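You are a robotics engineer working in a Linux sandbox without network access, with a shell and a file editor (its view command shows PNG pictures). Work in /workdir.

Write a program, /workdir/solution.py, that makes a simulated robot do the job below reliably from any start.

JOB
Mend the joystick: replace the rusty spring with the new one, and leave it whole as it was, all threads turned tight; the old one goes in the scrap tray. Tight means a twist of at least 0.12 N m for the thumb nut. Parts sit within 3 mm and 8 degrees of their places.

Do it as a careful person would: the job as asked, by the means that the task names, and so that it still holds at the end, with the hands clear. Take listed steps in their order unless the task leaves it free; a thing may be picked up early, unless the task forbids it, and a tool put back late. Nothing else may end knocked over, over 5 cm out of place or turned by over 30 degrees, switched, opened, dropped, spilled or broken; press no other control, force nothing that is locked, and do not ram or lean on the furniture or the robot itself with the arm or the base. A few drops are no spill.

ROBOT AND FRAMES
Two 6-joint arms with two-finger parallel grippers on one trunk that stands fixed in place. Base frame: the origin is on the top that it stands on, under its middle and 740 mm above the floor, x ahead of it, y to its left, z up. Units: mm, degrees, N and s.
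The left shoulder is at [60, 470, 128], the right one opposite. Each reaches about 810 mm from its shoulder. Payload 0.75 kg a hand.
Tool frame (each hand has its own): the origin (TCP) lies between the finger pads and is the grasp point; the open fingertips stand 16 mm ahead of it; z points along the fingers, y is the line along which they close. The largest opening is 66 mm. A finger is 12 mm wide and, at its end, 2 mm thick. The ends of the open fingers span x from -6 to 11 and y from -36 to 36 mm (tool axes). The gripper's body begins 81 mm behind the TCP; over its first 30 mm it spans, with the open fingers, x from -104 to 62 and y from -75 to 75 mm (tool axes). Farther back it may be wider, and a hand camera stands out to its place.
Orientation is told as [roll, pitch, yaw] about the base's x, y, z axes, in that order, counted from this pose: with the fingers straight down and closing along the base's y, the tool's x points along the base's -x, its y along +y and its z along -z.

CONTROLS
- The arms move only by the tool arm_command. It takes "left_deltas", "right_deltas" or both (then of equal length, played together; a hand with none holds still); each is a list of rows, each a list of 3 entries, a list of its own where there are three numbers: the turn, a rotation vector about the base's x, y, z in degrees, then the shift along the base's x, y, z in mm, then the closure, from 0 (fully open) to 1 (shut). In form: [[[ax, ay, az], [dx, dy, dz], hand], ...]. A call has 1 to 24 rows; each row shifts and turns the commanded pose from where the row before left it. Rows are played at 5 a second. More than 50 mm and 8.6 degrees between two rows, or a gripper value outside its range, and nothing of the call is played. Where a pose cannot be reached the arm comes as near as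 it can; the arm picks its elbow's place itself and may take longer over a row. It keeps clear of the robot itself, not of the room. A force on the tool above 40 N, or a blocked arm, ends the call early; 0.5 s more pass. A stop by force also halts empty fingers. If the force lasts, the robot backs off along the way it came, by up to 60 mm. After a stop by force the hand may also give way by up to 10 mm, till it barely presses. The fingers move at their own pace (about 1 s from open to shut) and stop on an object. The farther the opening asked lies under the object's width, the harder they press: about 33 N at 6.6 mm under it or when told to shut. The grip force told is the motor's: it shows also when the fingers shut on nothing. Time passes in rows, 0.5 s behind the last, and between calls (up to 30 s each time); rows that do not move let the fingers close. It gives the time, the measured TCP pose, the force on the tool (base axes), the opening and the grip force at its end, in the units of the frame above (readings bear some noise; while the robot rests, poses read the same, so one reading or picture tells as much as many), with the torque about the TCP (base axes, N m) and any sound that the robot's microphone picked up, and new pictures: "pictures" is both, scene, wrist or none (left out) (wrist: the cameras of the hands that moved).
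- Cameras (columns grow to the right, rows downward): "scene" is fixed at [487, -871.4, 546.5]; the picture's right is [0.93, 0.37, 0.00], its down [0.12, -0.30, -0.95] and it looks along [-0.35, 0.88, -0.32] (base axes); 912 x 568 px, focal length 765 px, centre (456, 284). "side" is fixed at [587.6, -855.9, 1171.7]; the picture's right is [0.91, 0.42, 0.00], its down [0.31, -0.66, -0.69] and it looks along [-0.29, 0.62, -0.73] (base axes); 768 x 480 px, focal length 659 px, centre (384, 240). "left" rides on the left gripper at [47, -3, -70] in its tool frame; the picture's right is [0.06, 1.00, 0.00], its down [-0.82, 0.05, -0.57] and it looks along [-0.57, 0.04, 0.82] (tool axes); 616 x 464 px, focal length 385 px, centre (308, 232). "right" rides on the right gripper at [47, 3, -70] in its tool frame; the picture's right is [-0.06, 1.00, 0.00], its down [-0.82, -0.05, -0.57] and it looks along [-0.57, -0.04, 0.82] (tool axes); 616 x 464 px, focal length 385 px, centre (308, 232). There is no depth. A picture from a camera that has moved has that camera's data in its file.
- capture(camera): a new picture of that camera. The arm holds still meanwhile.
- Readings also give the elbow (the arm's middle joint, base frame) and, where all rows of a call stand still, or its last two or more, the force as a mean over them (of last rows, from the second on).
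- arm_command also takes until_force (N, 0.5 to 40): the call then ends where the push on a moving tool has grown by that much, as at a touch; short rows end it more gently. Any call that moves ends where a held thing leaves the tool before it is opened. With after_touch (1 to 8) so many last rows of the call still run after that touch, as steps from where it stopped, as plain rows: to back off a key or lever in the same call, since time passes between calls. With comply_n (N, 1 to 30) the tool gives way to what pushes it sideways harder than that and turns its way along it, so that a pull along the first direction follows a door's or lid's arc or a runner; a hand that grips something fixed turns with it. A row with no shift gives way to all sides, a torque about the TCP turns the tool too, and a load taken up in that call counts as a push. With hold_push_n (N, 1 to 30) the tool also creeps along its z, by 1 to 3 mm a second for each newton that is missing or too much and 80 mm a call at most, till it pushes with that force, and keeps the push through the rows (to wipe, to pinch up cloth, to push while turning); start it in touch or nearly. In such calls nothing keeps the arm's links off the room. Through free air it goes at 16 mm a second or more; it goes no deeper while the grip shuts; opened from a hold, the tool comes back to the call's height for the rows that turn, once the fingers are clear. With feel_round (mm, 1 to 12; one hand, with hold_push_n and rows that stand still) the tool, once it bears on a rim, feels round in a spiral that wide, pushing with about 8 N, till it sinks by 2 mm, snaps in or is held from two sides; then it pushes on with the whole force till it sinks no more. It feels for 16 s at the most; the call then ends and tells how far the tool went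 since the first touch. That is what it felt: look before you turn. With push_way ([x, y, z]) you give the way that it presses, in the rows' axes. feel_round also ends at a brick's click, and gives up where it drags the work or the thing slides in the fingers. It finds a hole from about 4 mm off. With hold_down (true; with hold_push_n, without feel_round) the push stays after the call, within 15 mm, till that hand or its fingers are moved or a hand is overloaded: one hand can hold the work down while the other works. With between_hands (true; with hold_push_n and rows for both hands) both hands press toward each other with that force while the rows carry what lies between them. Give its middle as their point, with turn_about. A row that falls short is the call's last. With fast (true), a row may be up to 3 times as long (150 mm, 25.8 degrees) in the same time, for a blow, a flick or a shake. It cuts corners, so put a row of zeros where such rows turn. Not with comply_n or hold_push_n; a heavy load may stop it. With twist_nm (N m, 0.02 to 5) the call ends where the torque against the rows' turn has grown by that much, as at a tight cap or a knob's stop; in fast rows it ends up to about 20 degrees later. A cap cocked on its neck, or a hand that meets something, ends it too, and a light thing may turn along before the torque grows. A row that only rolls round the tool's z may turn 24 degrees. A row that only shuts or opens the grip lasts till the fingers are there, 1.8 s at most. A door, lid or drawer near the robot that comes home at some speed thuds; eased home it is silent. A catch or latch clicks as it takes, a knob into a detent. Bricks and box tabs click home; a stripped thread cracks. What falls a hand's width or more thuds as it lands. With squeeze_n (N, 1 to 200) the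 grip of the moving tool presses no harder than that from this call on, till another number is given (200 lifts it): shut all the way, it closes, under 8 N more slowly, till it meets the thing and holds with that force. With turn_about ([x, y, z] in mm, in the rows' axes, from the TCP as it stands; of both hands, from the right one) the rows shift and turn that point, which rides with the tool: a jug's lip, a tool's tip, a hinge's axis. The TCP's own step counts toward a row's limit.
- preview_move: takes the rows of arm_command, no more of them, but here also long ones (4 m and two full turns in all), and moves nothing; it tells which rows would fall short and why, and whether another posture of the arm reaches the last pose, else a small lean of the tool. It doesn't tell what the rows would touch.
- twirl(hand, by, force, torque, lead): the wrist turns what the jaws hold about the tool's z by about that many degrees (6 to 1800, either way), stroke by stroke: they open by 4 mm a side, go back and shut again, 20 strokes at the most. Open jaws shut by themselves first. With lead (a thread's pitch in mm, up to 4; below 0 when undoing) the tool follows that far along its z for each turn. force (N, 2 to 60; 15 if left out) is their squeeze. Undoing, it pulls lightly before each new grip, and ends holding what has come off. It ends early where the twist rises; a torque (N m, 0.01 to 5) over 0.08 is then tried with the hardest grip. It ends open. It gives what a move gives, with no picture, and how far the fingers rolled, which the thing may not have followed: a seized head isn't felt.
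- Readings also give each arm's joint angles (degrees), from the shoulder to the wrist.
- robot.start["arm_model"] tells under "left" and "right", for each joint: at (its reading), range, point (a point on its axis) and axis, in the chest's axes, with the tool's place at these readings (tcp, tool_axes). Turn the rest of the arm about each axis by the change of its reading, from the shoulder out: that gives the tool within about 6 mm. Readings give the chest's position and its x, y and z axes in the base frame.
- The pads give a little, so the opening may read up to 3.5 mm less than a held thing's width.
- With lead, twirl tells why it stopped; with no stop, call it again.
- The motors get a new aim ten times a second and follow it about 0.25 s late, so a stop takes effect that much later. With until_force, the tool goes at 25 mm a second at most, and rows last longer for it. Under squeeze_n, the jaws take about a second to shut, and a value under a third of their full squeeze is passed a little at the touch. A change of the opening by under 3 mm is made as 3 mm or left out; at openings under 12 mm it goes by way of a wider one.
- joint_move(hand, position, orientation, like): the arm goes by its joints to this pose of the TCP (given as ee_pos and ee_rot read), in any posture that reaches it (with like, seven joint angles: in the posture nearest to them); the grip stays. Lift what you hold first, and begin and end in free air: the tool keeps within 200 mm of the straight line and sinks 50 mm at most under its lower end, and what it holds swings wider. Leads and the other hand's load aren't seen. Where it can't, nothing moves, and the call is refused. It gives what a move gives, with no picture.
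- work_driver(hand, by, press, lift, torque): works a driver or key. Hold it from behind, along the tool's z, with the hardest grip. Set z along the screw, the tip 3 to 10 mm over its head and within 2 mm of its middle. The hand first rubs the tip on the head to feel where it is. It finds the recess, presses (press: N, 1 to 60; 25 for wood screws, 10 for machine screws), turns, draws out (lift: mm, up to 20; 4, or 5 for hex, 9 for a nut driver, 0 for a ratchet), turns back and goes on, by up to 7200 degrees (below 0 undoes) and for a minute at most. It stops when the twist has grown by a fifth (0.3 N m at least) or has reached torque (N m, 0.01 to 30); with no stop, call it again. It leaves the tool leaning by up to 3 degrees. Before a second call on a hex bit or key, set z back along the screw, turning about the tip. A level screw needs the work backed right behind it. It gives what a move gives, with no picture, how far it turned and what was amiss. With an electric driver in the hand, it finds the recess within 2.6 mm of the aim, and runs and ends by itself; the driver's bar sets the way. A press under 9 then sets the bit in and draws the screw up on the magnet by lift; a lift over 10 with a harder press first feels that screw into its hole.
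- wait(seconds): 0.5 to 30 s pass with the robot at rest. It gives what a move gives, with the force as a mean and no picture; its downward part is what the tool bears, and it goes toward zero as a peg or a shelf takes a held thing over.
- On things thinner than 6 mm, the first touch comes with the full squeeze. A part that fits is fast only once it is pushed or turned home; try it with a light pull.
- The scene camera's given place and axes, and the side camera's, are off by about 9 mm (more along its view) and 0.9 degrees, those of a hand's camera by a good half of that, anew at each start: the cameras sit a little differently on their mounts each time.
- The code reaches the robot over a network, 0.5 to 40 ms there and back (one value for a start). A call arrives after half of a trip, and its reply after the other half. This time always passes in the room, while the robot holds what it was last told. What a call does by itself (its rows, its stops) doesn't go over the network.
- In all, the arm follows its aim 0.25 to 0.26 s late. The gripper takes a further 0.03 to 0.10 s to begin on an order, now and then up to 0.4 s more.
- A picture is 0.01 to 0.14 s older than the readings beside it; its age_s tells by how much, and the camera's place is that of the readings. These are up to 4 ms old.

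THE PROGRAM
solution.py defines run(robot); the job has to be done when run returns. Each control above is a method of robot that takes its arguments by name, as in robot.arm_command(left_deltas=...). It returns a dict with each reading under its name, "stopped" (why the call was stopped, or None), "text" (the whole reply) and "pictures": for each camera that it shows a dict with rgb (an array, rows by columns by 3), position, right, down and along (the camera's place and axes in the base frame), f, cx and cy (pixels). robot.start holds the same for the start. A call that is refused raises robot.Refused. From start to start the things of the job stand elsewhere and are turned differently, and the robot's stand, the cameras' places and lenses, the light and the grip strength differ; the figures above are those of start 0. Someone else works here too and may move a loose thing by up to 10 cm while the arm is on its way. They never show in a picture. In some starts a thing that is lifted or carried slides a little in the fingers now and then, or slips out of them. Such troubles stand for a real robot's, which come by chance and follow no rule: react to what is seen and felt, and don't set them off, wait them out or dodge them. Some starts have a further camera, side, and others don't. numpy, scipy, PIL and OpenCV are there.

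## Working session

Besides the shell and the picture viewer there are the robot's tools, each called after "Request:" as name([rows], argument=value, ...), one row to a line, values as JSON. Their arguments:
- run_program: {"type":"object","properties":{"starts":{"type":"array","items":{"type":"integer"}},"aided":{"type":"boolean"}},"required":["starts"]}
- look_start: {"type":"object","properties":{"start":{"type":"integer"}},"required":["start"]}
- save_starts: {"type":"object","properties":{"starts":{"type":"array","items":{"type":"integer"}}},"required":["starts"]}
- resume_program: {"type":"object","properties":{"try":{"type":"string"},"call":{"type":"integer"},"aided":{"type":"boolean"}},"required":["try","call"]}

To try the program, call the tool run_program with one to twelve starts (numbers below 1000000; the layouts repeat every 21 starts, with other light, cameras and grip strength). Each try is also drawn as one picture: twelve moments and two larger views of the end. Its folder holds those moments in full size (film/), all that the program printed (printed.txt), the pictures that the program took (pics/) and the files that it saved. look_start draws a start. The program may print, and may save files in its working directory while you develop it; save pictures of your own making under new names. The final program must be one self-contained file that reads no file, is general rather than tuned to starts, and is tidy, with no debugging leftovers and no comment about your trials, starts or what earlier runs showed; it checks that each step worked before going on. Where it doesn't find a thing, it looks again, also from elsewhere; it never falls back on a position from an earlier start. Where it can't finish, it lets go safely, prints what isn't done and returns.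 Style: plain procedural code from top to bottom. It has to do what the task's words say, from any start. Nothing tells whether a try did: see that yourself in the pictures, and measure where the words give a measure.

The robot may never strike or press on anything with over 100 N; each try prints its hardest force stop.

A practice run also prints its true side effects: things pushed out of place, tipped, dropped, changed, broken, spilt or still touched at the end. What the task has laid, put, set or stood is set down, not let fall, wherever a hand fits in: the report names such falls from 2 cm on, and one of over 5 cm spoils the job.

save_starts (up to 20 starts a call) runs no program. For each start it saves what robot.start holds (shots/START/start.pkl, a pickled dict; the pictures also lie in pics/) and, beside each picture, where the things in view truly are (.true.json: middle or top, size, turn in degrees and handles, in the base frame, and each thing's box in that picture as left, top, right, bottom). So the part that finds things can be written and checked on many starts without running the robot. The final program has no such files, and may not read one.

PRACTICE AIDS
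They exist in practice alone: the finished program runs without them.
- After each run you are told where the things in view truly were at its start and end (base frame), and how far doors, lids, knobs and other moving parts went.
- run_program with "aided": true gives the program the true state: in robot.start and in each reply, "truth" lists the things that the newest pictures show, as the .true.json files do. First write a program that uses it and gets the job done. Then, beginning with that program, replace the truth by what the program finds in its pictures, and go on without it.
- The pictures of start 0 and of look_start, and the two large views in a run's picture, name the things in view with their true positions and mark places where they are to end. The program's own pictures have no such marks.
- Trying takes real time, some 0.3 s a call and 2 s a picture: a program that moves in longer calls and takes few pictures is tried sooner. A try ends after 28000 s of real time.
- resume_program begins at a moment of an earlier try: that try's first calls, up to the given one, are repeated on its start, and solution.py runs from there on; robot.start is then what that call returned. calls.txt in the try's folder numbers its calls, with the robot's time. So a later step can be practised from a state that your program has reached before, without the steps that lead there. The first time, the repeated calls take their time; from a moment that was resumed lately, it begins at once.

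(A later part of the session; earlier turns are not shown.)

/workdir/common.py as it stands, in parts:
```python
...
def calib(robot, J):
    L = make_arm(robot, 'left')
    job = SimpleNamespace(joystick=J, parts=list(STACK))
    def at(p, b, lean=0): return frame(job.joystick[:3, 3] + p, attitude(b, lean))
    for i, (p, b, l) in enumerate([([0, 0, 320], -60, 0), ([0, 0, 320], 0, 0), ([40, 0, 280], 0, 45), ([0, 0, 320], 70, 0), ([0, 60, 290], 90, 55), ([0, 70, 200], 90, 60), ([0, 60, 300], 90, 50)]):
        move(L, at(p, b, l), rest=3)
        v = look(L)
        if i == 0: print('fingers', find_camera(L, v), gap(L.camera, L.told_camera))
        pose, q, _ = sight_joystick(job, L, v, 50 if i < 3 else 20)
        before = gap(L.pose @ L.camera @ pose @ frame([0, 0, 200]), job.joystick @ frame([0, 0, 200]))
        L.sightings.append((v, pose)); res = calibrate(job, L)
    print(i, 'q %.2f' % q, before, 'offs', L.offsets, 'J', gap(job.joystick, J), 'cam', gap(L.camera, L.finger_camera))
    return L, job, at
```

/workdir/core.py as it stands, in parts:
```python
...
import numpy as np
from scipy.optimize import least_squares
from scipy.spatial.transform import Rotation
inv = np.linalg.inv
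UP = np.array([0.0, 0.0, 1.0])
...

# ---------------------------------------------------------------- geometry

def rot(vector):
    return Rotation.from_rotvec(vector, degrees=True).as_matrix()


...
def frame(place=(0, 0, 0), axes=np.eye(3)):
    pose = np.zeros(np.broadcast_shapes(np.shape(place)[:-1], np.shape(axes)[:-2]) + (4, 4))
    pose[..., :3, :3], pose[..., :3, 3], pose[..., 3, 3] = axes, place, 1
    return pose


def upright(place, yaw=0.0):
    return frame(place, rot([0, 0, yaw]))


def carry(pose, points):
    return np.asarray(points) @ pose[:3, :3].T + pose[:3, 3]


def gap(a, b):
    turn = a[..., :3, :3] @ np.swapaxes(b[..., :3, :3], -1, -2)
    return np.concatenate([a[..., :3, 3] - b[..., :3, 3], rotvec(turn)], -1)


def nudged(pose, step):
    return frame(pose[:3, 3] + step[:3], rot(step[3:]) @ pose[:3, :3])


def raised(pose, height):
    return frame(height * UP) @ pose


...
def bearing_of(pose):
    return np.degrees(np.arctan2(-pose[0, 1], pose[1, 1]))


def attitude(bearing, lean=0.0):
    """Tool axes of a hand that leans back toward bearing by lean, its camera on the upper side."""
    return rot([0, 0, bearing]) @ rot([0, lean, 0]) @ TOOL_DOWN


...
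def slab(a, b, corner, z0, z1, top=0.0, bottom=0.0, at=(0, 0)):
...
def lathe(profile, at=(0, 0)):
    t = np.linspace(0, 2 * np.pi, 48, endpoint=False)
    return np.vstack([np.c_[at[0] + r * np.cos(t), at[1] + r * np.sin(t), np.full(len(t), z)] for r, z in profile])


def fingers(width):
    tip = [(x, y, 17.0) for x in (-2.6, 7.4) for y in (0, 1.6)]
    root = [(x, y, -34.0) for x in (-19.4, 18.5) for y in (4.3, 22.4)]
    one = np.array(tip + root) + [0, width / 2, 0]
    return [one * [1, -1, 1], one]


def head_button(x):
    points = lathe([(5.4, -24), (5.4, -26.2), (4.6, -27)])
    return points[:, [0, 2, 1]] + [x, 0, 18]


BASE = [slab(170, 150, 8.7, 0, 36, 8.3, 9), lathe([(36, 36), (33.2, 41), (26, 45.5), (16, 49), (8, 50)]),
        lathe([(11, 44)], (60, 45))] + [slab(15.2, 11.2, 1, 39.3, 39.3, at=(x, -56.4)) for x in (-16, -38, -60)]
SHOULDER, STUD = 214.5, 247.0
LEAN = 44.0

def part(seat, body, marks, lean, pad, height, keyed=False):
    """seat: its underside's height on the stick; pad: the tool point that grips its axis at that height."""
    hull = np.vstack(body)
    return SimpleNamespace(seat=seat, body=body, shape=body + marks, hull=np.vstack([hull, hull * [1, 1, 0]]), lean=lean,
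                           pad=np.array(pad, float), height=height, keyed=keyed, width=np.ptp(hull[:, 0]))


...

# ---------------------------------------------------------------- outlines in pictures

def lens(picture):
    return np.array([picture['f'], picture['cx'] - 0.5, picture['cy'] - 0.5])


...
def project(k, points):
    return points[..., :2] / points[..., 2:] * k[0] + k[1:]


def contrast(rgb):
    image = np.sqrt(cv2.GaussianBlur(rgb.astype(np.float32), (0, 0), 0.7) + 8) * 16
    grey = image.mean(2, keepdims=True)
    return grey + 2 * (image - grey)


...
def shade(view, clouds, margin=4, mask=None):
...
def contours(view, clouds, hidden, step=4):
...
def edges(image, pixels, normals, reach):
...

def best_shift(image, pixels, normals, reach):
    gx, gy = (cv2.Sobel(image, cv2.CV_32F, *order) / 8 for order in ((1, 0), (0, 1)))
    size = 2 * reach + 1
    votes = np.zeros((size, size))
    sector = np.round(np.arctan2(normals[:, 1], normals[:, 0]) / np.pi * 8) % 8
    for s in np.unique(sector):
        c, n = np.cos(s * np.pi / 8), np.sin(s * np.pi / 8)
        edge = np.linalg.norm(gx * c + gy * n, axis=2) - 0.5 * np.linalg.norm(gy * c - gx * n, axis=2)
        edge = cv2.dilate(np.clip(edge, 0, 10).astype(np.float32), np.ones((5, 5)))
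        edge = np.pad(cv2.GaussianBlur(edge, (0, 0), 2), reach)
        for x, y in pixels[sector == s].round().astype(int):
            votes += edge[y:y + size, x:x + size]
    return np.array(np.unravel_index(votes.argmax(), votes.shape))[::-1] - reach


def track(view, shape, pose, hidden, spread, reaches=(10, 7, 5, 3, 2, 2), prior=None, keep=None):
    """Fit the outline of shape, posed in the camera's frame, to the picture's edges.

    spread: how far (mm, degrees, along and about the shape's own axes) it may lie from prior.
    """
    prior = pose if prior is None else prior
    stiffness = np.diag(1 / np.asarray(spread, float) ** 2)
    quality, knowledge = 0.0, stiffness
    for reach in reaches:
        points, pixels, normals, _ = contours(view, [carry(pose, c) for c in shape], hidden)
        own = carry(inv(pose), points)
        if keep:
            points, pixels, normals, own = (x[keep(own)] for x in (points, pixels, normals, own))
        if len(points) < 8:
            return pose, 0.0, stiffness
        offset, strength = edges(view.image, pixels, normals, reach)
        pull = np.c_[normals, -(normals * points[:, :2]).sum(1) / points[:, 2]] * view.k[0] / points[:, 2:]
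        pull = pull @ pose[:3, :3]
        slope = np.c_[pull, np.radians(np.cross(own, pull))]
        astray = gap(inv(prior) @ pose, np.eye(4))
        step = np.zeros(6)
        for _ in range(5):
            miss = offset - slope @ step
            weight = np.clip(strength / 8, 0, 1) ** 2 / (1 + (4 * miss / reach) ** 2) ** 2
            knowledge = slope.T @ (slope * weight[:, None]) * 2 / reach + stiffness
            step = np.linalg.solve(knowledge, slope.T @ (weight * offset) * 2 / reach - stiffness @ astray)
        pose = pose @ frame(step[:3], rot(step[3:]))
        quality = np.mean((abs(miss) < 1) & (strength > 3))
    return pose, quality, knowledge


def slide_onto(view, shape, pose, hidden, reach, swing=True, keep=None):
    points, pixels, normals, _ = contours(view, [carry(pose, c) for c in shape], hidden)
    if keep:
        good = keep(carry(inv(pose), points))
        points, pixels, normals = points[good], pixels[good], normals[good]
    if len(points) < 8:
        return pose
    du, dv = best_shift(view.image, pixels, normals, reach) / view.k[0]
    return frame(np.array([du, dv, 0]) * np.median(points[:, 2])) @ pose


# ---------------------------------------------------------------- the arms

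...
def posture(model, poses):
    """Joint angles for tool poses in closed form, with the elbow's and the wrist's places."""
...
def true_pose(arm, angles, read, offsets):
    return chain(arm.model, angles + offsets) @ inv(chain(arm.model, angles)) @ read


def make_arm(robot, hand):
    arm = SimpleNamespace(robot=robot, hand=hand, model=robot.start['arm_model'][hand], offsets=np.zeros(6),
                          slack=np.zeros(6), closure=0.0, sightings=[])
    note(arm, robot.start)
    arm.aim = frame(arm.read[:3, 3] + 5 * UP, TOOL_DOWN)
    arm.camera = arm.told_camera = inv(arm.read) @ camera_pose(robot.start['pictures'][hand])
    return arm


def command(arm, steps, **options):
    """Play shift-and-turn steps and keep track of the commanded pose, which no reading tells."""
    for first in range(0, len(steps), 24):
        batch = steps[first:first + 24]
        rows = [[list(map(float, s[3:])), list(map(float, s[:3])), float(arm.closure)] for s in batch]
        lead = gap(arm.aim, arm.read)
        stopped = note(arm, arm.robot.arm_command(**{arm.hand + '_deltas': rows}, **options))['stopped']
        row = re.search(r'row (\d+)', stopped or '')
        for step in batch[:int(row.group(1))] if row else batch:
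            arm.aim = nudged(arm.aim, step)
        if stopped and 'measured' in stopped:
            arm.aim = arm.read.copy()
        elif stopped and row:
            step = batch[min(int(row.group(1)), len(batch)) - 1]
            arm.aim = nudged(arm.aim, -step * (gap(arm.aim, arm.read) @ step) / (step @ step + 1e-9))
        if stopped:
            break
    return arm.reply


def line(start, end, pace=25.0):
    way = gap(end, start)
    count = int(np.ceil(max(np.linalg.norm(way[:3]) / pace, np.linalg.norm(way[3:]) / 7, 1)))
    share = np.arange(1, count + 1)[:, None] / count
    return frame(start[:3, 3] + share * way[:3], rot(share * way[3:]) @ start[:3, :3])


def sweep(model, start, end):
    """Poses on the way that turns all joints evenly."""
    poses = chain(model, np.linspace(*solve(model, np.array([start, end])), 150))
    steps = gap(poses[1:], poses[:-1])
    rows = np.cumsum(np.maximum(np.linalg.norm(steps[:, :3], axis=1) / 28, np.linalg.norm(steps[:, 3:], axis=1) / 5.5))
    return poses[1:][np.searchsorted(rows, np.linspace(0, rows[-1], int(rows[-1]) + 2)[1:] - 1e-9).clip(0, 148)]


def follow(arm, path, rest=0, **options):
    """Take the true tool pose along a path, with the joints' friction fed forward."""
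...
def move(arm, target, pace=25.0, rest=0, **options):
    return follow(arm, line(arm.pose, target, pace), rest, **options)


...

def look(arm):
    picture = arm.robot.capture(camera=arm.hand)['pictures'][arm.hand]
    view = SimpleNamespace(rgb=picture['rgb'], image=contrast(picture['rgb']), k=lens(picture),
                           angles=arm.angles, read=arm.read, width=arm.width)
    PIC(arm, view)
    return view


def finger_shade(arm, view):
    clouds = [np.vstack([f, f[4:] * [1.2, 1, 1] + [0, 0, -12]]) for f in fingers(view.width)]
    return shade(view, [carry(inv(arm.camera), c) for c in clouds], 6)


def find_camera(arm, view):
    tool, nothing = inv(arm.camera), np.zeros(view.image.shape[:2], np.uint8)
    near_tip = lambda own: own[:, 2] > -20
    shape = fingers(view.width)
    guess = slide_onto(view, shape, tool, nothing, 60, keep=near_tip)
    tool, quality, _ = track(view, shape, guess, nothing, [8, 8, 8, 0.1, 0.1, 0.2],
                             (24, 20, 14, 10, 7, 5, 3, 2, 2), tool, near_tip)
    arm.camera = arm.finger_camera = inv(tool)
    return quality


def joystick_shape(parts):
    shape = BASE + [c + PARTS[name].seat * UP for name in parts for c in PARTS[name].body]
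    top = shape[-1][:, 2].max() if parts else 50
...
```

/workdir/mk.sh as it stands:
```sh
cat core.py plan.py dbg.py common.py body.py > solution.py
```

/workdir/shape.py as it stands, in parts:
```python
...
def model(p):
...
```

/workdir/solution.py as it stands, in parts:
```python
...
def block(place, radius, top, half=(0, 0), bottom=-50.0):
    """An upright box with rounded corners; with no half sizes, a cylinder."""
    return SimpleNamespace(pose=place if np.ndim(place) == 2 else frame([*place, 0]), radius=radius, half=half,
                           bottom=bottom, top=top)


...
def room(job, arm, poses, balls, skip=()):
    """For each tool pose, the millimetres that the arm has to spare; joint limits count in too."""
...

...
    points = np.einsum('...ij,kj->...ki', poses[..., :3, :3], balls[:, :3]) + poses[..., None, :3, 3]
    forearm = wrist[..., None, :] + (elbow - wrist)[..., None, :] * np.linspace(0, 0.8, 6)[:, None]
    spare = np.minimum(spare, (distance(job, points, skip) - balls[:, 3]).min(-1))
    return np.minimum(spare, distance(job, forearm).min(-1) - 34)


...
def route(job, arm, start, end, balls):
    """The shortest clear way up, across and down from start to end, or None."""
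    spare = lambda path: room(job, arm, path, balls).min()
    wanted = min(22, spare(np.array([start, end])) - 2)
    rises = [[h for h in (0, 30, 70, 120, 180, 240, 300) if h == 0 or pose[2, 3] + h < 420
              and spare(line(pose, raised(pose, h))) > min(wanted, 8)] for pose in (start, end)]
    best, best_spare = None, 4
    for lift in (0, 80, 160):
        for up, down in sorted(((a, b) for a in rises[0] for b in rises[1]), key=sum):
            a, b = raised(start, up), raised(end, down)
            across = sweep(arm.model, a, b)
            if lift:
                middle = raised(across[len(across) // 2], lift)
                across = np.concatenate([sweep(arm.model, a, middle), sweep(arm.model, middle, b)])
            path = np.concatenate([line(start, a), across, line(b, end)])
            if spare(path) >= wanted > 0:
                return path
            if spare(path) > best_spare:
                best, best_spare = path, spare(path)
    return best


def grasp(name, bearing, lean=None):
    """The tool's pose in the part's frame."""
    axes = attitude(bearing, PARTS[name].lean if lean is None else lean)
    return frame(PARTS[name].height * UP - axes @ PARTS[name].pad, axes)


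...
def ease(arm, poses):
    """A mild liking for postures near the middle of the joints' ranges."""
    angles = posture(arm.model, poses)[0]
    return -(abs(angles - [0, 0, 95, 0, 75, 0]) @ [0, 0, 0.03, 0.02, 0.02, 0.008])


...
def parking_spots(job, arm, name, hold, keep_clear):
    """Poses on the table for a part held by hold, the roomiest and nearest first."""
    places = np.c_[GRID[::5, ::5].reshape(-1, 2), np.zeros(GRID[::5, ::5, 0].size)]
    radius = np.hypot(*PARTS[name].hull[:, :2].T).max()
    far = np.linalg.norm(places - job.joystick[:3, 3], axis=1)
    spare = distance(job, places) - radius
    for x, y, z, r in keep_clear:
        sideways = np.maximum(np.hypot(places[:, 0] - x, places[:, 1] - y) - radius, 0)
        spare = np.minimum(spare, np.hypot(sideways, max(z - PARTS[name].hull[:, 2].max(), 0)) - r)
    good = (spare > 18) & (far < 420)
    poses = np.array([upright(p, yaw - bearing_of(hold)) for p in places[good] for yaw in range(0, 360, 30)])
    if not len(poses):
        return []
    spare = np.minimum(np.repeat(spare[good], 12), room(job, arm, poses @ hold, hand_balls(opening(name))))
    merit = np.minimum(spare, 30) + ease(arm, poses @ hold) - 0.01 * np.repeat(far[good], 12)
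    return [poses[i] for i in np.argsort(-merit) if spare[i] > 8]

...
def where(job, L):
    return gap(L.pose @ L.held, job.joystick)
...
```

View /workdir/tmp/m.png

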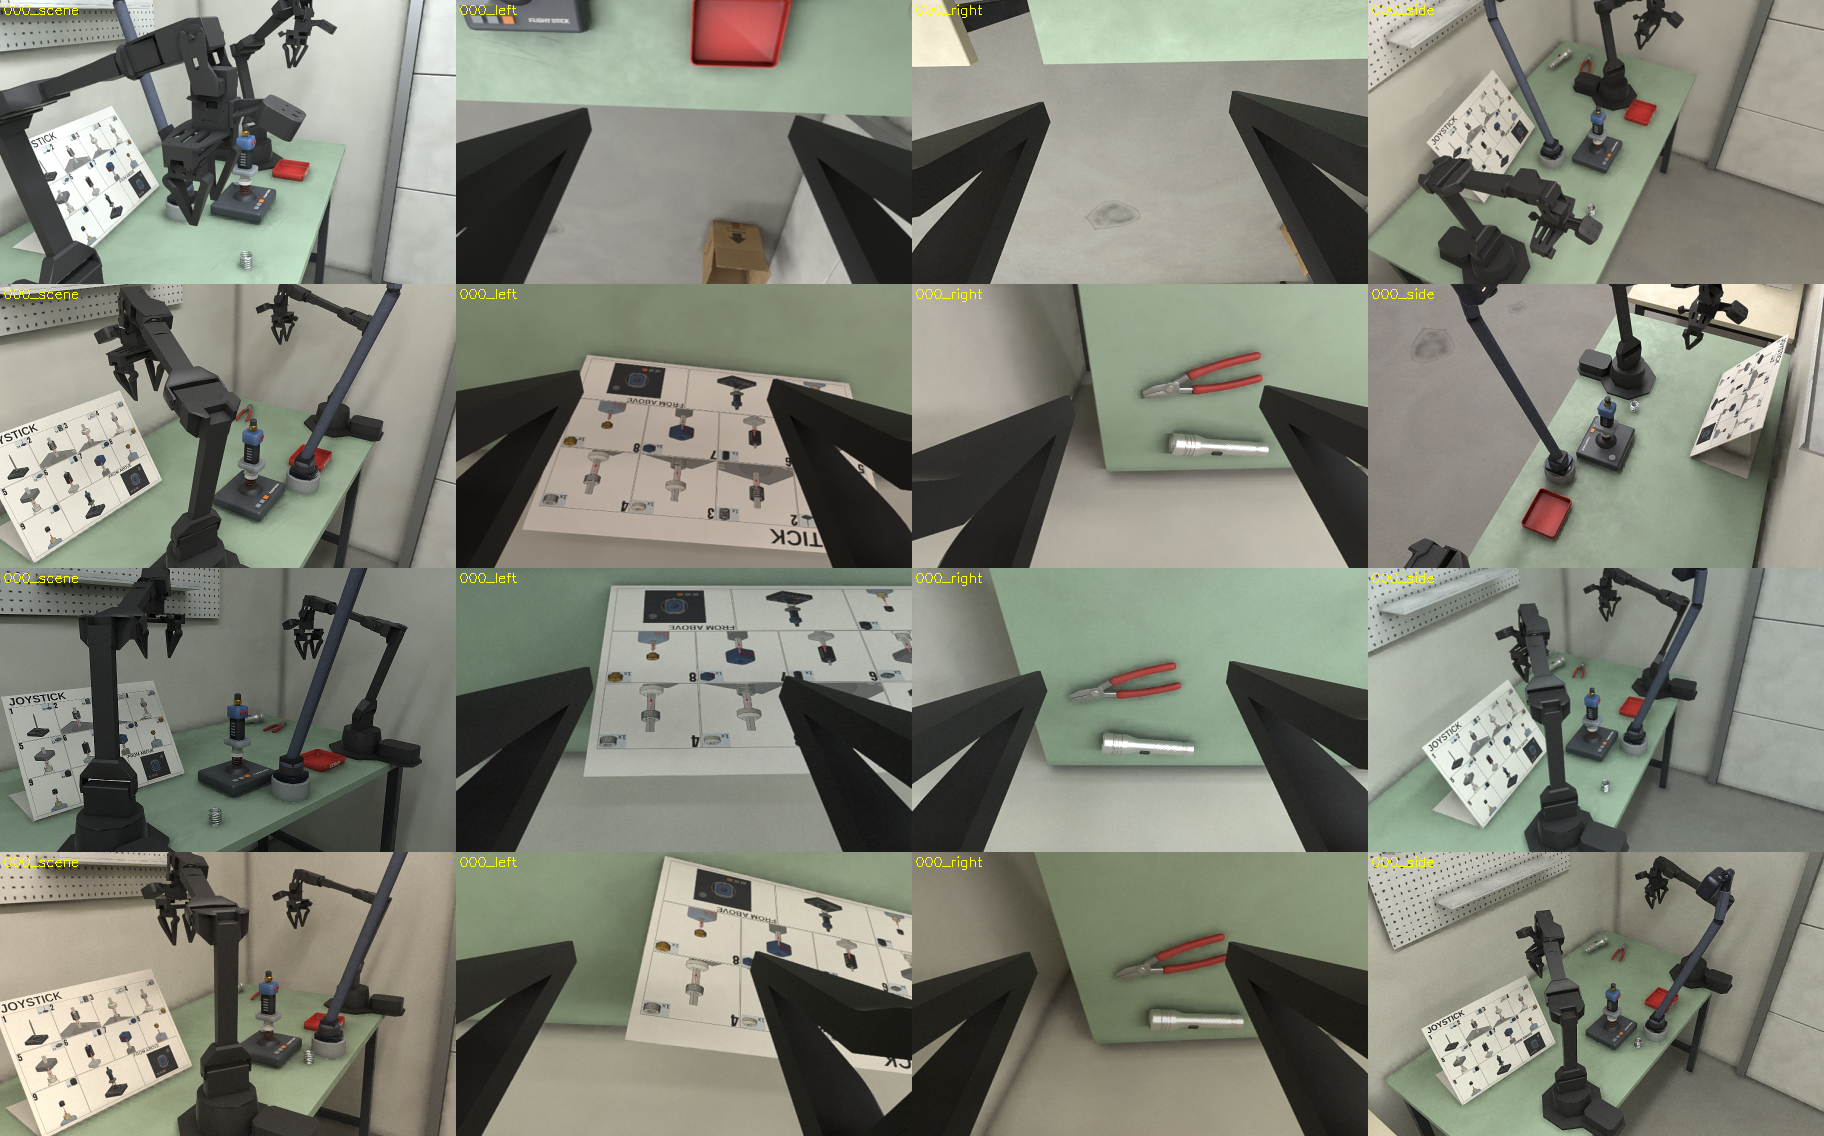

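```bash
cd /workdir && mkdir -p old && cp core.py plan.py body.py common.py old/ && python - <<'E'
s=open('core.py').read()
# ---- shapes
a=s.index("def part(seat"); b=s.index("# ---------------------------------------------------------------- outlines")
s=s[:a]+'''def part(seat, body, marks, lean=0.0, pad=(2, 0, 0), height=0.0, keyed=False):
    """seat: its underside's height on the stick; pad: the tool point that grips its axis at that height."""
    hull = np.vstack(body)
    return SimpleNamespace(seat=seat, body=body, shape=body + marks, hull=np.vstack([hull, hull * [1, 1, 0]]), lean=lean,
                           pad=np.array(pad, float), height=height, keyed=keyed, width=np.ptp(hull[:, 0]),
                           radius=np.hypot(*hull[:, :2].T).max(), top=hull[:, 2].max())


SPRING = part(50, [lathe([(15, 1.5), (15, 28.5), (14.5, 29.6), (13.5, 30)])], [lathe([(12.2, 28.5)])], LEAN, (2, 0, 12), 18)
PARTS = {
    'old spring': SPRING,
    'new spring': SPRING,
    'cup': part(80, [lathe([(19, 0), (19, 9.5), (12, 16)])], [lathe([(12, 16)]), lathe([(6.8, 16)])], LEAN, (-3.7, 0, 16), 2),
    'collar': part(96, [lathe([(13.1, 16)])], [lathe([(6.8, 16)])], LEAN, (-3.7, 0, 16), 2.5),
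    'rest': part(112, [slab(56, 68, 14, 0, 16, 2, 2)], [slab(9.8, 9.8, 0, 16, 16)], LEAN, (-3.7, 0, 16), 2, True),
    'grip': part(128, [slab(32, 40, 11, 0, 60, 2, 2)], [slab(9.8, 9.8, 0, 60, 60)], height=53, keyed=True),
    'head': part(188, [head_button(9), head_button(-9), slab(44, 48, 10, 0, 32, 5, 4.3)], [slab(9.8, 9.8, 0, 32, 32)],
                 height=27, keyed=True),
    'nut': part(221, [lathe([(10.4, 5), (10.4, 14.3), (9.3, 16)])], [lathe([(3.25, 16)])], pad=(0, 0, 0), height=19.5),
    'cap': part(238, [lathe([(9, 0), (9, 13), (7.7, 15), (6.4, 16)])], [], height=19),
    'tray': part(0, [slab(130, 110, 12, 22, 25)], [], keyed=True),
    'joystick': part(0, BASE, [], keyed=True),
}
ORDER = ['cup', 'collar', 'rest', 'grip', 'head', 'nut', 'cap']


def stick_shape(stacked):
    shape = BASE + [c + PARTS[name].seat * UP for name in stacked for c in PARTS[name].body]
    top = shape[-1][:, 2].max() if stacked else 50
    if top < SHOULDER:
        shape.append(slab(8.9, 8.9, 0.5, top, SHOULDER))
    if top < STUD:
        shape.append(lathe([(3, max(top, SHOULDER)), (3, STUD - 0.7), (2.3, STUD)]))
    return shape


'''+s[b:]
a=s.index("def best_shift("); b=s.index("def track(")
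s=s[:a]+'''def edge_maps(view, hidden):
    """Edge strength for each of eight directions, blank where the picture is hidden."""
    gx, gy = (cv2.Sobel(view.image, cv2.CV_32F, *order) / 8 for order in ((1, 0), (0, 1)))
    maps = []
    for angle in np.arange(8) * np.pi / 8:
        c, n = float(np.cos(angle)), float(np.sin(angle))
        edge = np.linalg.norm(gx * c + gy * n, axis=2) - 0.5 * np.linalg.norm(gy * c - gx * n, axis=2)
        edge = cv2.dilate(np.where(hidden, 0, np.clip(edge, 0, 8)).astype(np.float32), np.ones((5, 5)))
        maps.append(cv2.GaussianBlur(edge, (0, 0), 2))
    return maps


def slide_onto(view, maps, shape, pose, reach, keep=None):
    """Shift shape in its own level, by up to reach pixels, to where its outline meets the most edges."""
    points, pixels, normals, _ = contours(view, [carry(pose, c) for c in shape], np.zeros(maps[0].shape, np.uint8))
    if keep:
        points, pixels, normals = (x[keep(carry(inv(pose), points))] for x in (points, pixels, normals))
    if len(points) < 8:
        return pose
    size = 2 * reach + 1
    votes = np.zeros((size, size), np.float32)
    maps = [np.pad(m, reach) for m in maps]
    sectors = np.round(np.arctan2(normals[:, 1], normals[:, 0]) / np.pi * 8).astype(int) % 8
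    for (x, y), sector in zip(pixels.round().astype(int), sectors):
        votes += maps[sector][y:y + size, x:x + size]
    down, right = np.array(np.unravel_index(votes.argmax(), votes.shape)) - reach
    middle, level = np.median(points, 0), pose[:3, 2]
    ray = middle + np.array([right, down, 0]) * middle[2] / view.k[0]
    return frame(ray * (middle @ level) / (ray @ level) - middle) @ pose


'''+s[b:]
a=s.index("def slide_onto(view, shape, pose, hidden"); b=s.index("# ---------------------------------------------------------------- the arms")
s=s[:a]+s[b:]
s=s.replace('''    quality, knowledge = 0.0, stiffness
''','').replace("            return pose, 0.0, stiffness\n","            return pose, 0.0\n").replace('''        quality = np.mean((abs(miss) < 1) & (strength > 3))
    return pose, quality, knowledge
''','''    return pose, np.sum((abs(miss) < 1) & (strength > 3)) / max(len(miss), 30)
''').replace("reaches=(10, 7, 5, 3, 2, 2), prior=None, keep=None):","reaches, prior, keep=None):").replace("    prior = pose if prior is None else prior\n","")
a=s.index("def look(arm)")
s=s[:a]+'''def look(arm):
    picture = arm.robot.capture(camera=arm.hand)['pictures'][arm.hand]
    view = SimpleNamespace(arm=arm, rgb=picture['rgb'], image=contrast(picture['rgb']), k=lens(picture),
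                           angles=arm.angles, read=arm.read, width=arm.width)
    PIC(arm, view)
    return view


def eye(view):
    return true_pose(view.arm, view.angles, view.read, view.arm.offsets) @ view.arm.camera


def finger_shade(view):
    clouds = [np.vstack([f, f[4:] * [1.2, 1, 1] + [0, 0, -12]]) for f in fingers(view.width)]
    return shade(view, [carry(inv(view.arm.camera), c) for c in clouds], 6)


def find_camera(view):
    """Measure the camera's place on the hand from the fingers in its picture."""
    arm, nothing = view.arm, np.zeros(view.image.shape[:2], np.uint8)
    told, shape = inv(arm.told_camera), fingers(view.width)
    near_tip = lambda own: own[:, 2] > -20
    guess = slide_onto(view, edge_maps(view, nothing), shape, told, 60, near_tip)
    tool, quality = track(view, shape, guess, nothing, [8, 8, 8, 0.1, 0.1, 0.2], (24, 20, 14, 10, 7, 5, 3, 2, 2), told, near_tip)
    return inv(tool), quality
'''
s=s.replace('''slack=np.zeros(6), closure=0.0, sightings=[])''','''slack=np.zeros(6), closure=0.0, sightings=[], load=None, held=None)''')
s=s.replace('''    arm.camera = arm.told_camera =''','''    arm.shoulder = np.array(arm.model['point'][1])
    arm.camera = arm.told_camera =''')
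s=s.replace('''# ---------------------------------------------------------------- geometry
''','''class Trouble(Exception):
    """The job cannot go on."""


class Slipped(Exception):
    """The held part has left the fingers."""


# ---------------------------------------------------------------- geometry
''')
s=s.replace('''        if stopped:
            break
    return arm.reply
''','''        if arm.load and arm.width < PARTS[arm.load].width - 8:
            raise Slipped
        if stopped:
            break
    return arm.reply
''')
s=s.replace("from scipy.optimize","from scipy.ndimage import distance_transform_edt\nfrom scipy.optimize")
open('core.py','w').write(s)
E
cat > plan.py <<'E'


# ---------------------------------------------------------------- room to move

LOW, HIGH = np.array([-170, -100, 30, -165, 12, -174]), np.array([170, 68, 157, 165, 125, 174])
CELL = 6.0
GRID = np.stack(np.meshgrid(np.arange(-210, 600, CELL), np.arange(-630, 630, CELL), np.arange(3, 282, CELL), indexing='ij'), -1)
HAND = np.array([(-3, y, -93, 26) for y in (-55, -18, 18, 55)] +
                [(50, 0, -84, 14), (-95, 0, -120, 32), (-55, 0, -128, 24), (-10, 0, -125, 30), (0, 0, -162, 32)], float)
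FINGER = np.array([(2, 2, 12, 6), (1, 4, 0, 9), (0, 8, -18, 15), (0, 14, -42, 22), (0, 14, -66, 22)], float)
ABOVE_STUD = STUD + 28


def block(place, radius, top, half=(0, 0), bottom=-50.0):
    """An upright box with rounded corners; with no half sizes, a cylinder."""
    return SimpleNamespace(pose=place if np.ndim(place) == 2 else frame([*place, 0]), radius=radius, half=half,
                           bottom=bottom, top=top)


def robot_blocks(job):
    blocks = [block((0, 0), 50, 60), block((-3, 0), 40, 100)]
    blocks += [block((24 - 0.32 * z, 0), 28, z + 30, bottom=z - 30) for z in range(130, 560, 60)]
    for arm in job.arms:
        x, y, _ = arm.shoulder
        blocks += [block((x, y), 108, 15), block((x, y), 75, 85), block((x, y), 55, 165), block((x - 130, y), 10, 55, (65, 45))]
    return blocks


def block_around(pose, name):
    hull = PARTS[name].hull
    half = abs(hull[:, :2]).max(0)
    radius = 8.0 if PARTS[name].keyed else half[0]
    return block(pose, radius, pose[2, 3] + PARTS[name].top, half - radius)


def thing_blocks(job, skip=()):
    blocks = []
    for name, pose in job.places.items():
        if name == 'joystick':
            blocks += [block(pose, 8, 39, (77, 67)), block(pose, 30, 48)]
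            if 'stick' not in skip:
                blocks.append(block(pose, 10, 255))
                blocks += [block_around(raised(pose, PARTS[n].seat), n) for n in job.stacked]
        elif name == 'tray':
            blocks += [block(pose @ frame([63 * s, 0, 0]), 2, 25, (0, 53)) for s in (-1, 1)]
            blocks += [block(pose @ frame([0, 53 * s, 0]), 2, 25, (63, 0)) for s in (-1, 1)]
        elif name not in skip:
            blocks.append(block_around(pose, name))
    return blocks


def beside(thing, points):
    own = abs((points[..., :2] - thing.pose[:2, 3]) @ thing.pose[:2, :2]) - thing.half
    return np.hypot(*np.moveaxis(np.maximum(own, 0), -1, 0)) - thing.radius


def distance(job, points, skip=()):
    """How far points lie from the mapped clutter, the robot's fixed parts and the known things."""
    index = np.clip(np.round((points - GRID[0, 0, 0]) / CELL).astype(int), 0, np.array(GRID.shape[:3]) - 1)
    z = points[..., 2]
    best = np.hypot(job.clutter[tuple(np.moveaxis(index, -1, 0))], np.maximum(z - GRID[0, 0, -1, 2], 0))
    for thing in robot_blocks(job) + thing_blocks(job, skip):
        above = np.maximum(np.maximum(z - thing.top, thing.bottom - z), 0)
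        best = np.minimum(best, np.hypot(np.maximum(beside(thing, points), 0), above))
    return best


def hand_balls(width):
    return np.vstack([HAND] + [(FINGER + [0, width / 2, 0, 0]) * [1, side, 1, 1] for side in (-1, 1)])


def loaded_balls(arm):
    if not arm.load:
        return hand_balls(arm.width)
    hull = PARTS[arm.load].hull
    points = np.vstack([hull[::len(hull) // 40], [[0, 0, 0], PARTS[arm.load].top * UP]])
    return np.vstack([hand_balls(arm.width), np.c_[carry(arm.held, points), np.ones(len(points))]])


def room(job, arm, poses, balls, skip=()):
    """For each tool pose, the millimetres that the arm has to spare; joint limits count in too."""
    angles, elbow, wrist = posture(arm.model, poses)
    angles = angles - arm.offsets
    spare = 6 * np.minimum(angles - LOW, HIGH - angles).min(-1)
    points = np.einsum('...ij,kj->...ki', poses[..., :3, :3], balls[:, :3]) + poses[..., None, :3, 3]
    forearm = wrist[..., None, :] + (elbow - wrist)[..., None, :] * np.linspace(0, 0.8, 6)[:, None]
    free = np.minimum(distance(job, points, skip), points[..., 2] + 40)
    return np.min([spare, (free - balls[:, 3]).min(-1), distance(job, forearm).min(-1) - 34], 0)


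def route(job, arm, start, end, balls):
    """The shortest clear way up, across and down from start to end, or None."""
    spare = lambda path: room(job, arm, path, balls).min()
    wanted = min(25, spare(np.array([start, end])) - 2)
    rises = [[h for h in (0, 30, 70, 120, 180, 240, 300) if h == 0 or pose[2, 3] + h < 420
              and spare(line(pose, raised(pose, h))) > min(wanted, 8)] for pose in (start, end)]
    best, best_spare = None, min(wanted, 6)
    for lift in (0, 80, 160):
        for up, down in sorted(((a, b) for a in rises[0] for b in rises[1]), key=sum):
            a, b = raised(start, up), raised(end, down)
            across = sweep(arm.model, a, b)
            if lift:
                middle = raised(across[len(across) // 2], lift)
                across = np.concatenate([sweep(arm.model, a, middle), sweep(arm.model, middle, b)])
            path = np.concatenate([line(start, a), across, line(b, end)])
            if spare(across) >= 25 and spare(path) >= wanted:
                return path
            if spare(path) > best_spare:
                best, best_spare = path, spare(path)
    return best


def travel(job, arm, target):
    """Go to target by a clear way; tell whether there was one."""
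    balls = loaded_balls(arm)
    path = route(job, arm, arm.pose, target, balls) if room(job, arm, target, balls) > 0 else None
    if path is None:
        return False
    for piece in np.array_split(path, len(path) // 12 + 1):
        miss = follow(arm, piece)
        if np.linalg.norm(miss[:3]) > 25 or np.linalg.norm(miss[3:]) > 10:
            raise Trouble('the %s arm was held up on its way' % arm.hand)
    move(arm, target, rest=2)
    return True


def grasp(name, bearing, lean=None):
    """The tool's pose in the part's frame."""
    part = PARTS[name]
    if lean in (None, part.lean):
        return frame(part.height * UP - attitude(bearing, part.lean) @ part.pad, attitude(bearing, part.lean))
    return frame(max(part.height, 8) * UP - attitude(bearing, lean) @ [2, 0, 12], attitude(bearing, lean))


def opening(name):
    return min(PARTS[name].width + 22, 66)


def bearings(name):
    return (90, 270) if PARTS[name].keyed else range(0, 360, 10)


def ease(arm, poses):
    """A mild liking for postures near the middle of the joints' ranges."""
    return -(abs(posture(arm.model, poses)[0] - [0, 0, 95, 0, 75, 0]) @ [0, 0, 0.03, 0.03, 0.02, 0.008])


def ranked(job, arm, name, tools, rise, skip):
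    """The tool poses that can be come down to from rise above, the roomiest first."""
    columns = np.stack([raised(tools, h) for h in np.linspace(0, rise, 5)], 1)
    spare = room(job, arm, columns, hand_balls(opening(name)), skip).min(-1)
    return [tools[i] for i in np.argsort(-np.minimum(spare, 28) - ease(arm, tools)) if spare[i] > 3]


def stick_grasps(job, arm, name):
    seat = raised(job.places['joystick'], PARTS[name].seat)
    tools = np.array([seat @ grasp(name, b) for b in bearings(name)])
    return [inv(seat) @ tool for tool in ranked(job, arm, name, tools, ABOVE_STUD - seat[2, 3], ['stick'])]


def table_grasps(job, arm, name, holds):
    place = job.places[name]
    return [inv(place) @ tool for tool in ranked(job, arm, name, place @ np.array(holds), 60, [name])]


def parking_spots(job, arm, name, hold, keep_clear=()):
    """Poses on the table for a part held by hold, the roomiest and nearest first."""
    part, places = PARTS[name], GRID[::3, ::3, 0].reshape(-1, 3) * [1, 1, 0]
    far = np.linalg.norm(places - job.places['joystick'][:3, 3], axis=1)
    spare = distance(job, places + 3 * UP) - part.radius
    spare = np.minimum(spare, beside(block_around(job.places['tray'], 'tray'), places) - part.radius)
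    for x, y, z, r in keep_clear:
        sideways = np.maximum(np.hypot(places[:, 0] - x, places[:, 1] - y) - part.radius, 0)
        spare = np.minimum(spare, np.hypot(sideways, max(z - part.top, 0)) - r)
    good = (spare > 16) & (far < 420)
    if not good.any():
        return []
    yaws = np.arange(0, 360, 20)
    poses = frame(places[good, None], rot(yaws[:, None] * UP)).reshape(-1, 4, 4)
    spare = np.minimum(np.repeat(spare[good], len(yaws)), room(job, arm, poses @ hold, hand_balls(opening(name))))
    merit = np.minimum(spare, 30) + ease(arm, poses @ hold) - 0.015 * np.repeat(far[good], len(yaws))
    return [poses[i] for i in np.argsort(-merit) if spare[i] > 8]
E
cat > see.py <<'E'


# ---------------------------------------------------------------- finding things

GAZE = np.array([-0.57, 0.0, 0.82])


def match(view, shape, pose, hidden, spread, reach=0, yaws=(0,)):
    """The pose near the given one at which shape fits the picture best, and how well (0 to 1)."""
    camera = eye(view)
    maps = edge_maps(view, hidden) if reach else None
    fits = []
    for yaw in yaws:
        guess = prior = inv(camera) @ pose @ upright((0, 0, 0), yaw)
        for pixels in {reach, min(reach, 25)} - {0} if reach <= 25 else (reach, 25):
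            guess = slide_onto(view, maps, shape, guess, pixels)
        fits.append(track(view, shape, guess, hidden, spread, (14, 10, 7, 5, 3, 2, 2)[2 * (len(yaws) == 1):], prior))
    best, quality = max(fits, key=lambda fit: fit[1])
    DRAW(view, shape, best, hidden)
    return camera @ best, quality


def colour_logs(view):
    red, green, blue = np.moveaxis(np.log(cv2.GaussianBlur(view.rgb.astype(np.float32), (0, 0), 1.2) + 12), 2, 0)
    return red, green, blue


def patches(view, mask, height):
    """Where the mask's patches lie at that height, with their areas there."""
    count, labels, stats, middles = cv2.connectedComponentsWithStats(
        cv2.morphologyEx((mask & (finger_shade(view) == 0)).astype(np.uint8), cv2.MORPH_OPEN, np.ones((3, 3))))
    camera, found = eye(view), []
    for middle, area in zip(middles[1:], stats[1:, cv2.CC_STAT_AREA]):
        ray = camera[:3, :3] @ np.r_[(middle - view.k[1:]) / view.k[0], 1]
        if ray[2] < -0.3:
            depth = (height - camera[2, 3]) / ray[2]
            found.append((area * (depth / view.k[0]) ** 2 / -ray[2], (camera[:3, 3] + depth * ray) * [1, 1, 0]))
    return found


def find_by_colour(views, name, shape, tint, height, least):
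    """Try shape at each large patch of its colour; the best fit as (quality, pose, view)."""
    found = [(area, place, view) for view in views for area, place in patches(view, tint(*colour_logs(view)), height)
             if area > least and abs(place[:2]).max() < 600]
    found.sort(key=lambda f: np.linalg.norm(carry(inv(eye(f[2])), f[1])[:2]))
    best = (0.0, None, None)
    for _, place, view in found[:10]:
        pose, quality = match(view, shape, upright(place), finger_shade(view), [30, 30, 20, 4, 4, 10], 30, range(0, 360, 15))
        SAY(view.arm, 'colour', name, place, 'q %.2f' % quality, pose[:3, 3], bearing_of(pose))
        best = max(best, (quality, pose, view), key=lambda fit: fit[0])
        if quality > 0.75:
            break
    return best


def calibrate(job, arm, joystick_free):
    """Fit the joints' offsets and the camera's place so that all sightings of the joystick agree."""
    start, lift = job.places['joystick'], frame(200 * UP)
    shifted = lambda x: nudged(start, np.r_[x[6:8], 0, 0, 0, x[8]])

    def misses(x):
        camera = nudged(arm.finger_camera, x[9:])
        out = [x[:6] / 1.5, x[6:9] / (50 if joystick_free else 1),
               gap(camera @ inv(arm.finger_camera), np.eye(4)) / [1, 1, 1, 0.4, 0.4, 0.6]]
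        for view, seen in arm.sightings:
            pose = true_pose(arm, view.angles, view.read, x[:6]) @ camera @ seen
            out.append(gap(pose @ lift, shifted(x) @ lift) / [0.7, 0.7, 0.7, 0.25, 0.25, 0.25])
        return np.concatenate(out)

    fit = least_squares(misses, np.r_[arm.offsets, np.zeros(9)], loss='soft_l1', max_nfev=15)
    arm.offsets, arm.camera = fit.x[:6], nudged(arm.finger_camera, fit.x[9:])
    arm.pose = true_pose(arm, arm.angles, arm.read, arm.offsets)
    if joystick_free:
        job.places['joystick'] = shifted(fit.x)
    return fit.fun


def greenness(view):
    red, green, blue = colour_logs(view)
    return green - (red + blue) / 2


def table_mask(job, view):
    """Where the picture shows the bare table."""
    bare = (greenness(view) > 0.5 * job.table_green[view.arm.hand]) & (finger_shade(view) == 0)
    return cv2.erode(cv2.morphologyEx(bare.astype(np.uint8), cv2.MORPH_CLOSE, np.ones((3, 3))), np.ones((5, 5))) > 0


def pixels_of(view, points):
    own = carry(inv(eye(view)), points)
    at = np.round(project(view.k, np.where(own[..., 2:] > 20, own, [1e4, 0, 1]))).astype(int)
    inside = (at >= 0).all(-1) & (at < view.image.shape[1::-1]).all(-1)
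    return inside, at[inside][:, 1], at[inside][:, 0]


def learn_table(job, views):
    ring = carry(job.places['joystick'], lathe([(125, 0), (145, 0)]))
    for arm in job.arms:
        values = [greenness(view)[pixels_of(view, ring)[1:]] for view in views if view.arm is arm]
        job.table_green[arm.hand] = np.percentile(np.concatenate(values), 75) if values else 1.0


def carve(job, views):
    """Space is empty where some picture sees the bare table through it; the rest may be filled."""
    filled = np.ones(GRID.shape[:3], bool)
    for view in views:
        index = np.nonzero(filled)
        inside, rows, columns = pixels_of(view, GRID[index])
        inside[inside] = table_mask(job, view)[rows, columns]
        filled[tuple(i[inside] for i in index)] = False
    return filled


def note_clutter(job, filled):
    known = robot_blocks(job) + [block_around(pose, name) for name, pose in job.places.items()]
    for thing in known:
        filled = filled & (beside(thing, GRID[:, :, :1]) > 16)
    job.clutter = distance_transform_edt(~filled) * CELL
E
cat > task.py <<'E'


# ---------------------------------------------------------------- the survey

def toward_shoulder(arm, place):
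    x, y = arm.shoulder[:2] - place[:2]
    return np.degrees(np.arctan2(y, x))


def overlook(arm, x, y, turn=0.0):
    """A high pose over the arm's own half of the table, with the camera looking straight down."""
    place = np.array([x, y * np.sign(arm.shoulder[1]), 370.0])
    return frame(place, attitude(toward_shoulder(arm, place) + turn, 35))


def go_home(job, arm):
    if not travel(job, arm, overlook(arm, 300, 420)):
        raise Trouble('the %s arm has no clear way back' % arm.hand)


def look_around(job, arm, stations):
    views = [look(arm) for x, y, turn in stations if travel(job, arm, overlook(arm, x, y, turn))]
    job.views += views
    return views


def sight_joystick(job, arm, poses):
    """Look at the joystick from these poses and calibrate the arm by what is seen."""
    for turn, lean, back, height in poses:
        place = job.places['joystick'][:3, 3]
        bearing = toward_shoulder(arm, place) - turn * np.sign(arm.shoulder[1])
        if not travel(job, arm, frame(place + rot(bearing * UP) @ [back, 0, height], attitude(bearing, lean))):
            SAY(arm, 'no way', turn, lean, back, height)
            continue
        view = look(arm)
        job.views.append(view)
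        yaws = (-6, 6) if len(arm.sightings) < 2 else (0,)
        pose, quality = match(view, stick_shape(job.stacked), job.places['joystick'], finger_shade(view),
                              [30, 30, 30, 4, 4, 4], 70 if len(arm.sightings) < 3 else 25, yaws)
        SAY(arm, 'sight q %.2f' % quality, gap(raised(pose, 0) @ frame(200 * UP), raised(job.places['joystick'], 200)))
        if quality > 0.5:
            arm.sightings.append((view, inv(eye(view)) @ pose))
            calibrate(job, arm, arm is job.lead)


def survey(job):
    stations = [(300, 420, 0), (420, 220, 0), (200, 280, 0), (20, 260, 0), (130, 80, 0), (330, 10, 0)]
    for arm in job.arms:
        move(arm, raised(arm.pose, 30))
        views = look_around(job, arm, stations)
        fits = [find_camera(view) for view in views]
        SAY(arm, 'camera', [(round(q, 2), gap(c, arm.told_camera)[:3].round(1).tolist()) for c, q in fits])
        arm.camera = arm.finger_camera = max(fits, key=lambda fit: fit[1])[0]
        go_home(job, arm)
    blue = lambda r, g, b: (b - r > 0.45) & (g - r > 0.15) & (b > np.log(60))
    quality, pose, view = find_by_colour(job.views, 'joystick', stick_shape(job.stacked), blue, 212, 700)
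    job.places['joystick'] = upright(carry(pose, 150 * UP) * [1, 1, 0], bearing_of(pose))
    job.lead = min(job.arms, key=lambda arm: np.linalg.norm(arm.shoulder - pose[:3, 3]))
    job.arms.sort(key=lambda arm: arm is not job.lead)
    for arm in job.arms:
        sight_joystick(job, arm, [(0, 35, 30, 340), (0, 0, 0, 335), (90, 0, 0, 335), (150, 0, 0, 335), (90, 40, 40, 325), (0, 55, 80, 345),
                                  (-45, 35, 40, 330)])
        go_home(job, arm)
        SAY(arm, 'offsets', arm.offsets, 'cam', gap(arm.camera, arm.finger_camera), 'J', job.places['joystick'][:3, 3], bearing_of(job.places['joystick']))
E
cat > dbg.py <<'E'

import pickle
np.set_printoptions(linewidth=200, suppress=True, precision=1)
DBG = SimpleNamespace(calls=[], n=0, pics=0, draws=0, save=True)
def LOG(arm, reply):
    DBG.calls.append(dict(hand=arm.hand, pose=arm.pose, aim=getattr(arm, 'aim', None), **{k: v for k, v in reply.items() if k not in ('pictures', 'arm_model', 'truth')}))
    if reply.get('stopped') or 'heard' in reply.get('text', ''):
        SAY(arm, '!!', (reply.get('stopped') or '')[:100], [l for l in reply['text'].split('\n') if l.startswith('heard')], arm.pose[:3, 3], arm.force)
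def PIC(arm, view):
    view.number = DBG.pics; DBG.pics += 1
def DRAW(view, shape, pose, hidden):
    if not DBG.save: return
    im = view.rgb[:, :, ::-1].copy()
    for p in contours(view, [carry(pose, c) for c in shape], hidden)[1]: im[int(p[1] + .5), int(p[0] + .5)] = (0, 0, 255)
    cv2.imwrite('o%03d_%03d.png' % (view.number, DBG.draws), im); DBG.draws += 1
def SAY(arm, *a):
    print('[%s c%d v%d t%.0f]' % (arm.hand[0], getattr(arm.robot, 'n', 0), DBG.pics - 1, arm.reply['time_s']), *a)
def DUMP():
    pickle.dump(DBG.calls, open('log.pkl', 'wb'))
class Counted:
    def __init__(s, robot): s.r = robot; s.n = 0; s.start = robot.start; s.Refused = robot.Refused
    def __getattr__(s, name):
        f = getattr(s.r, name)
        def g(*a, **k):
            r = f(*a, **k); s.n += 1
            return r
        return g
def SAVE(name, job):
    robot = job.arms[0].robot
    for a in job.arms: a.robot = None
    keep = [v.image for v in job.views]
    for v in job.views: v.image = None
    pickle.dump((robot.n, DBG.pics, job), open('state_%s.pkl' % name, 'wb'))
    for v, i in zip(job.views, keep): v.image = i
    for a in job.arms: a.robot = robot
    print('CHECKPOINT', name, 'call', robot.n)
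def LOAD(path, robot):
    robot.n, DBG.pics, job = pickle.load(open(path, 'rb'))
    for a in job.arms: a.robot = robot
    for v in job.views: v.image = contrast(v.rgb)
    return job
E
cat > body.py <<'E'
def run(robot):
    robot = Counted(robot)
    job = SimpleNamespace(arms=[make_arm(robot, hand) for hand in ('left', 'right')], places={}, views=[], table_green={},
                          stacked=['old spring'] + ORDER, clutter=np.zeros(GRID.shape[:3]))
    try: survey(job)
    finally: SAVE('survey', job); DUMP()
E
echo 'cat core.py plan.py see.py task.py dbg.py body.py > solution.py' > mk.sh; sh mk.sh; python -c "import solution"
```

```text
(no output)
```

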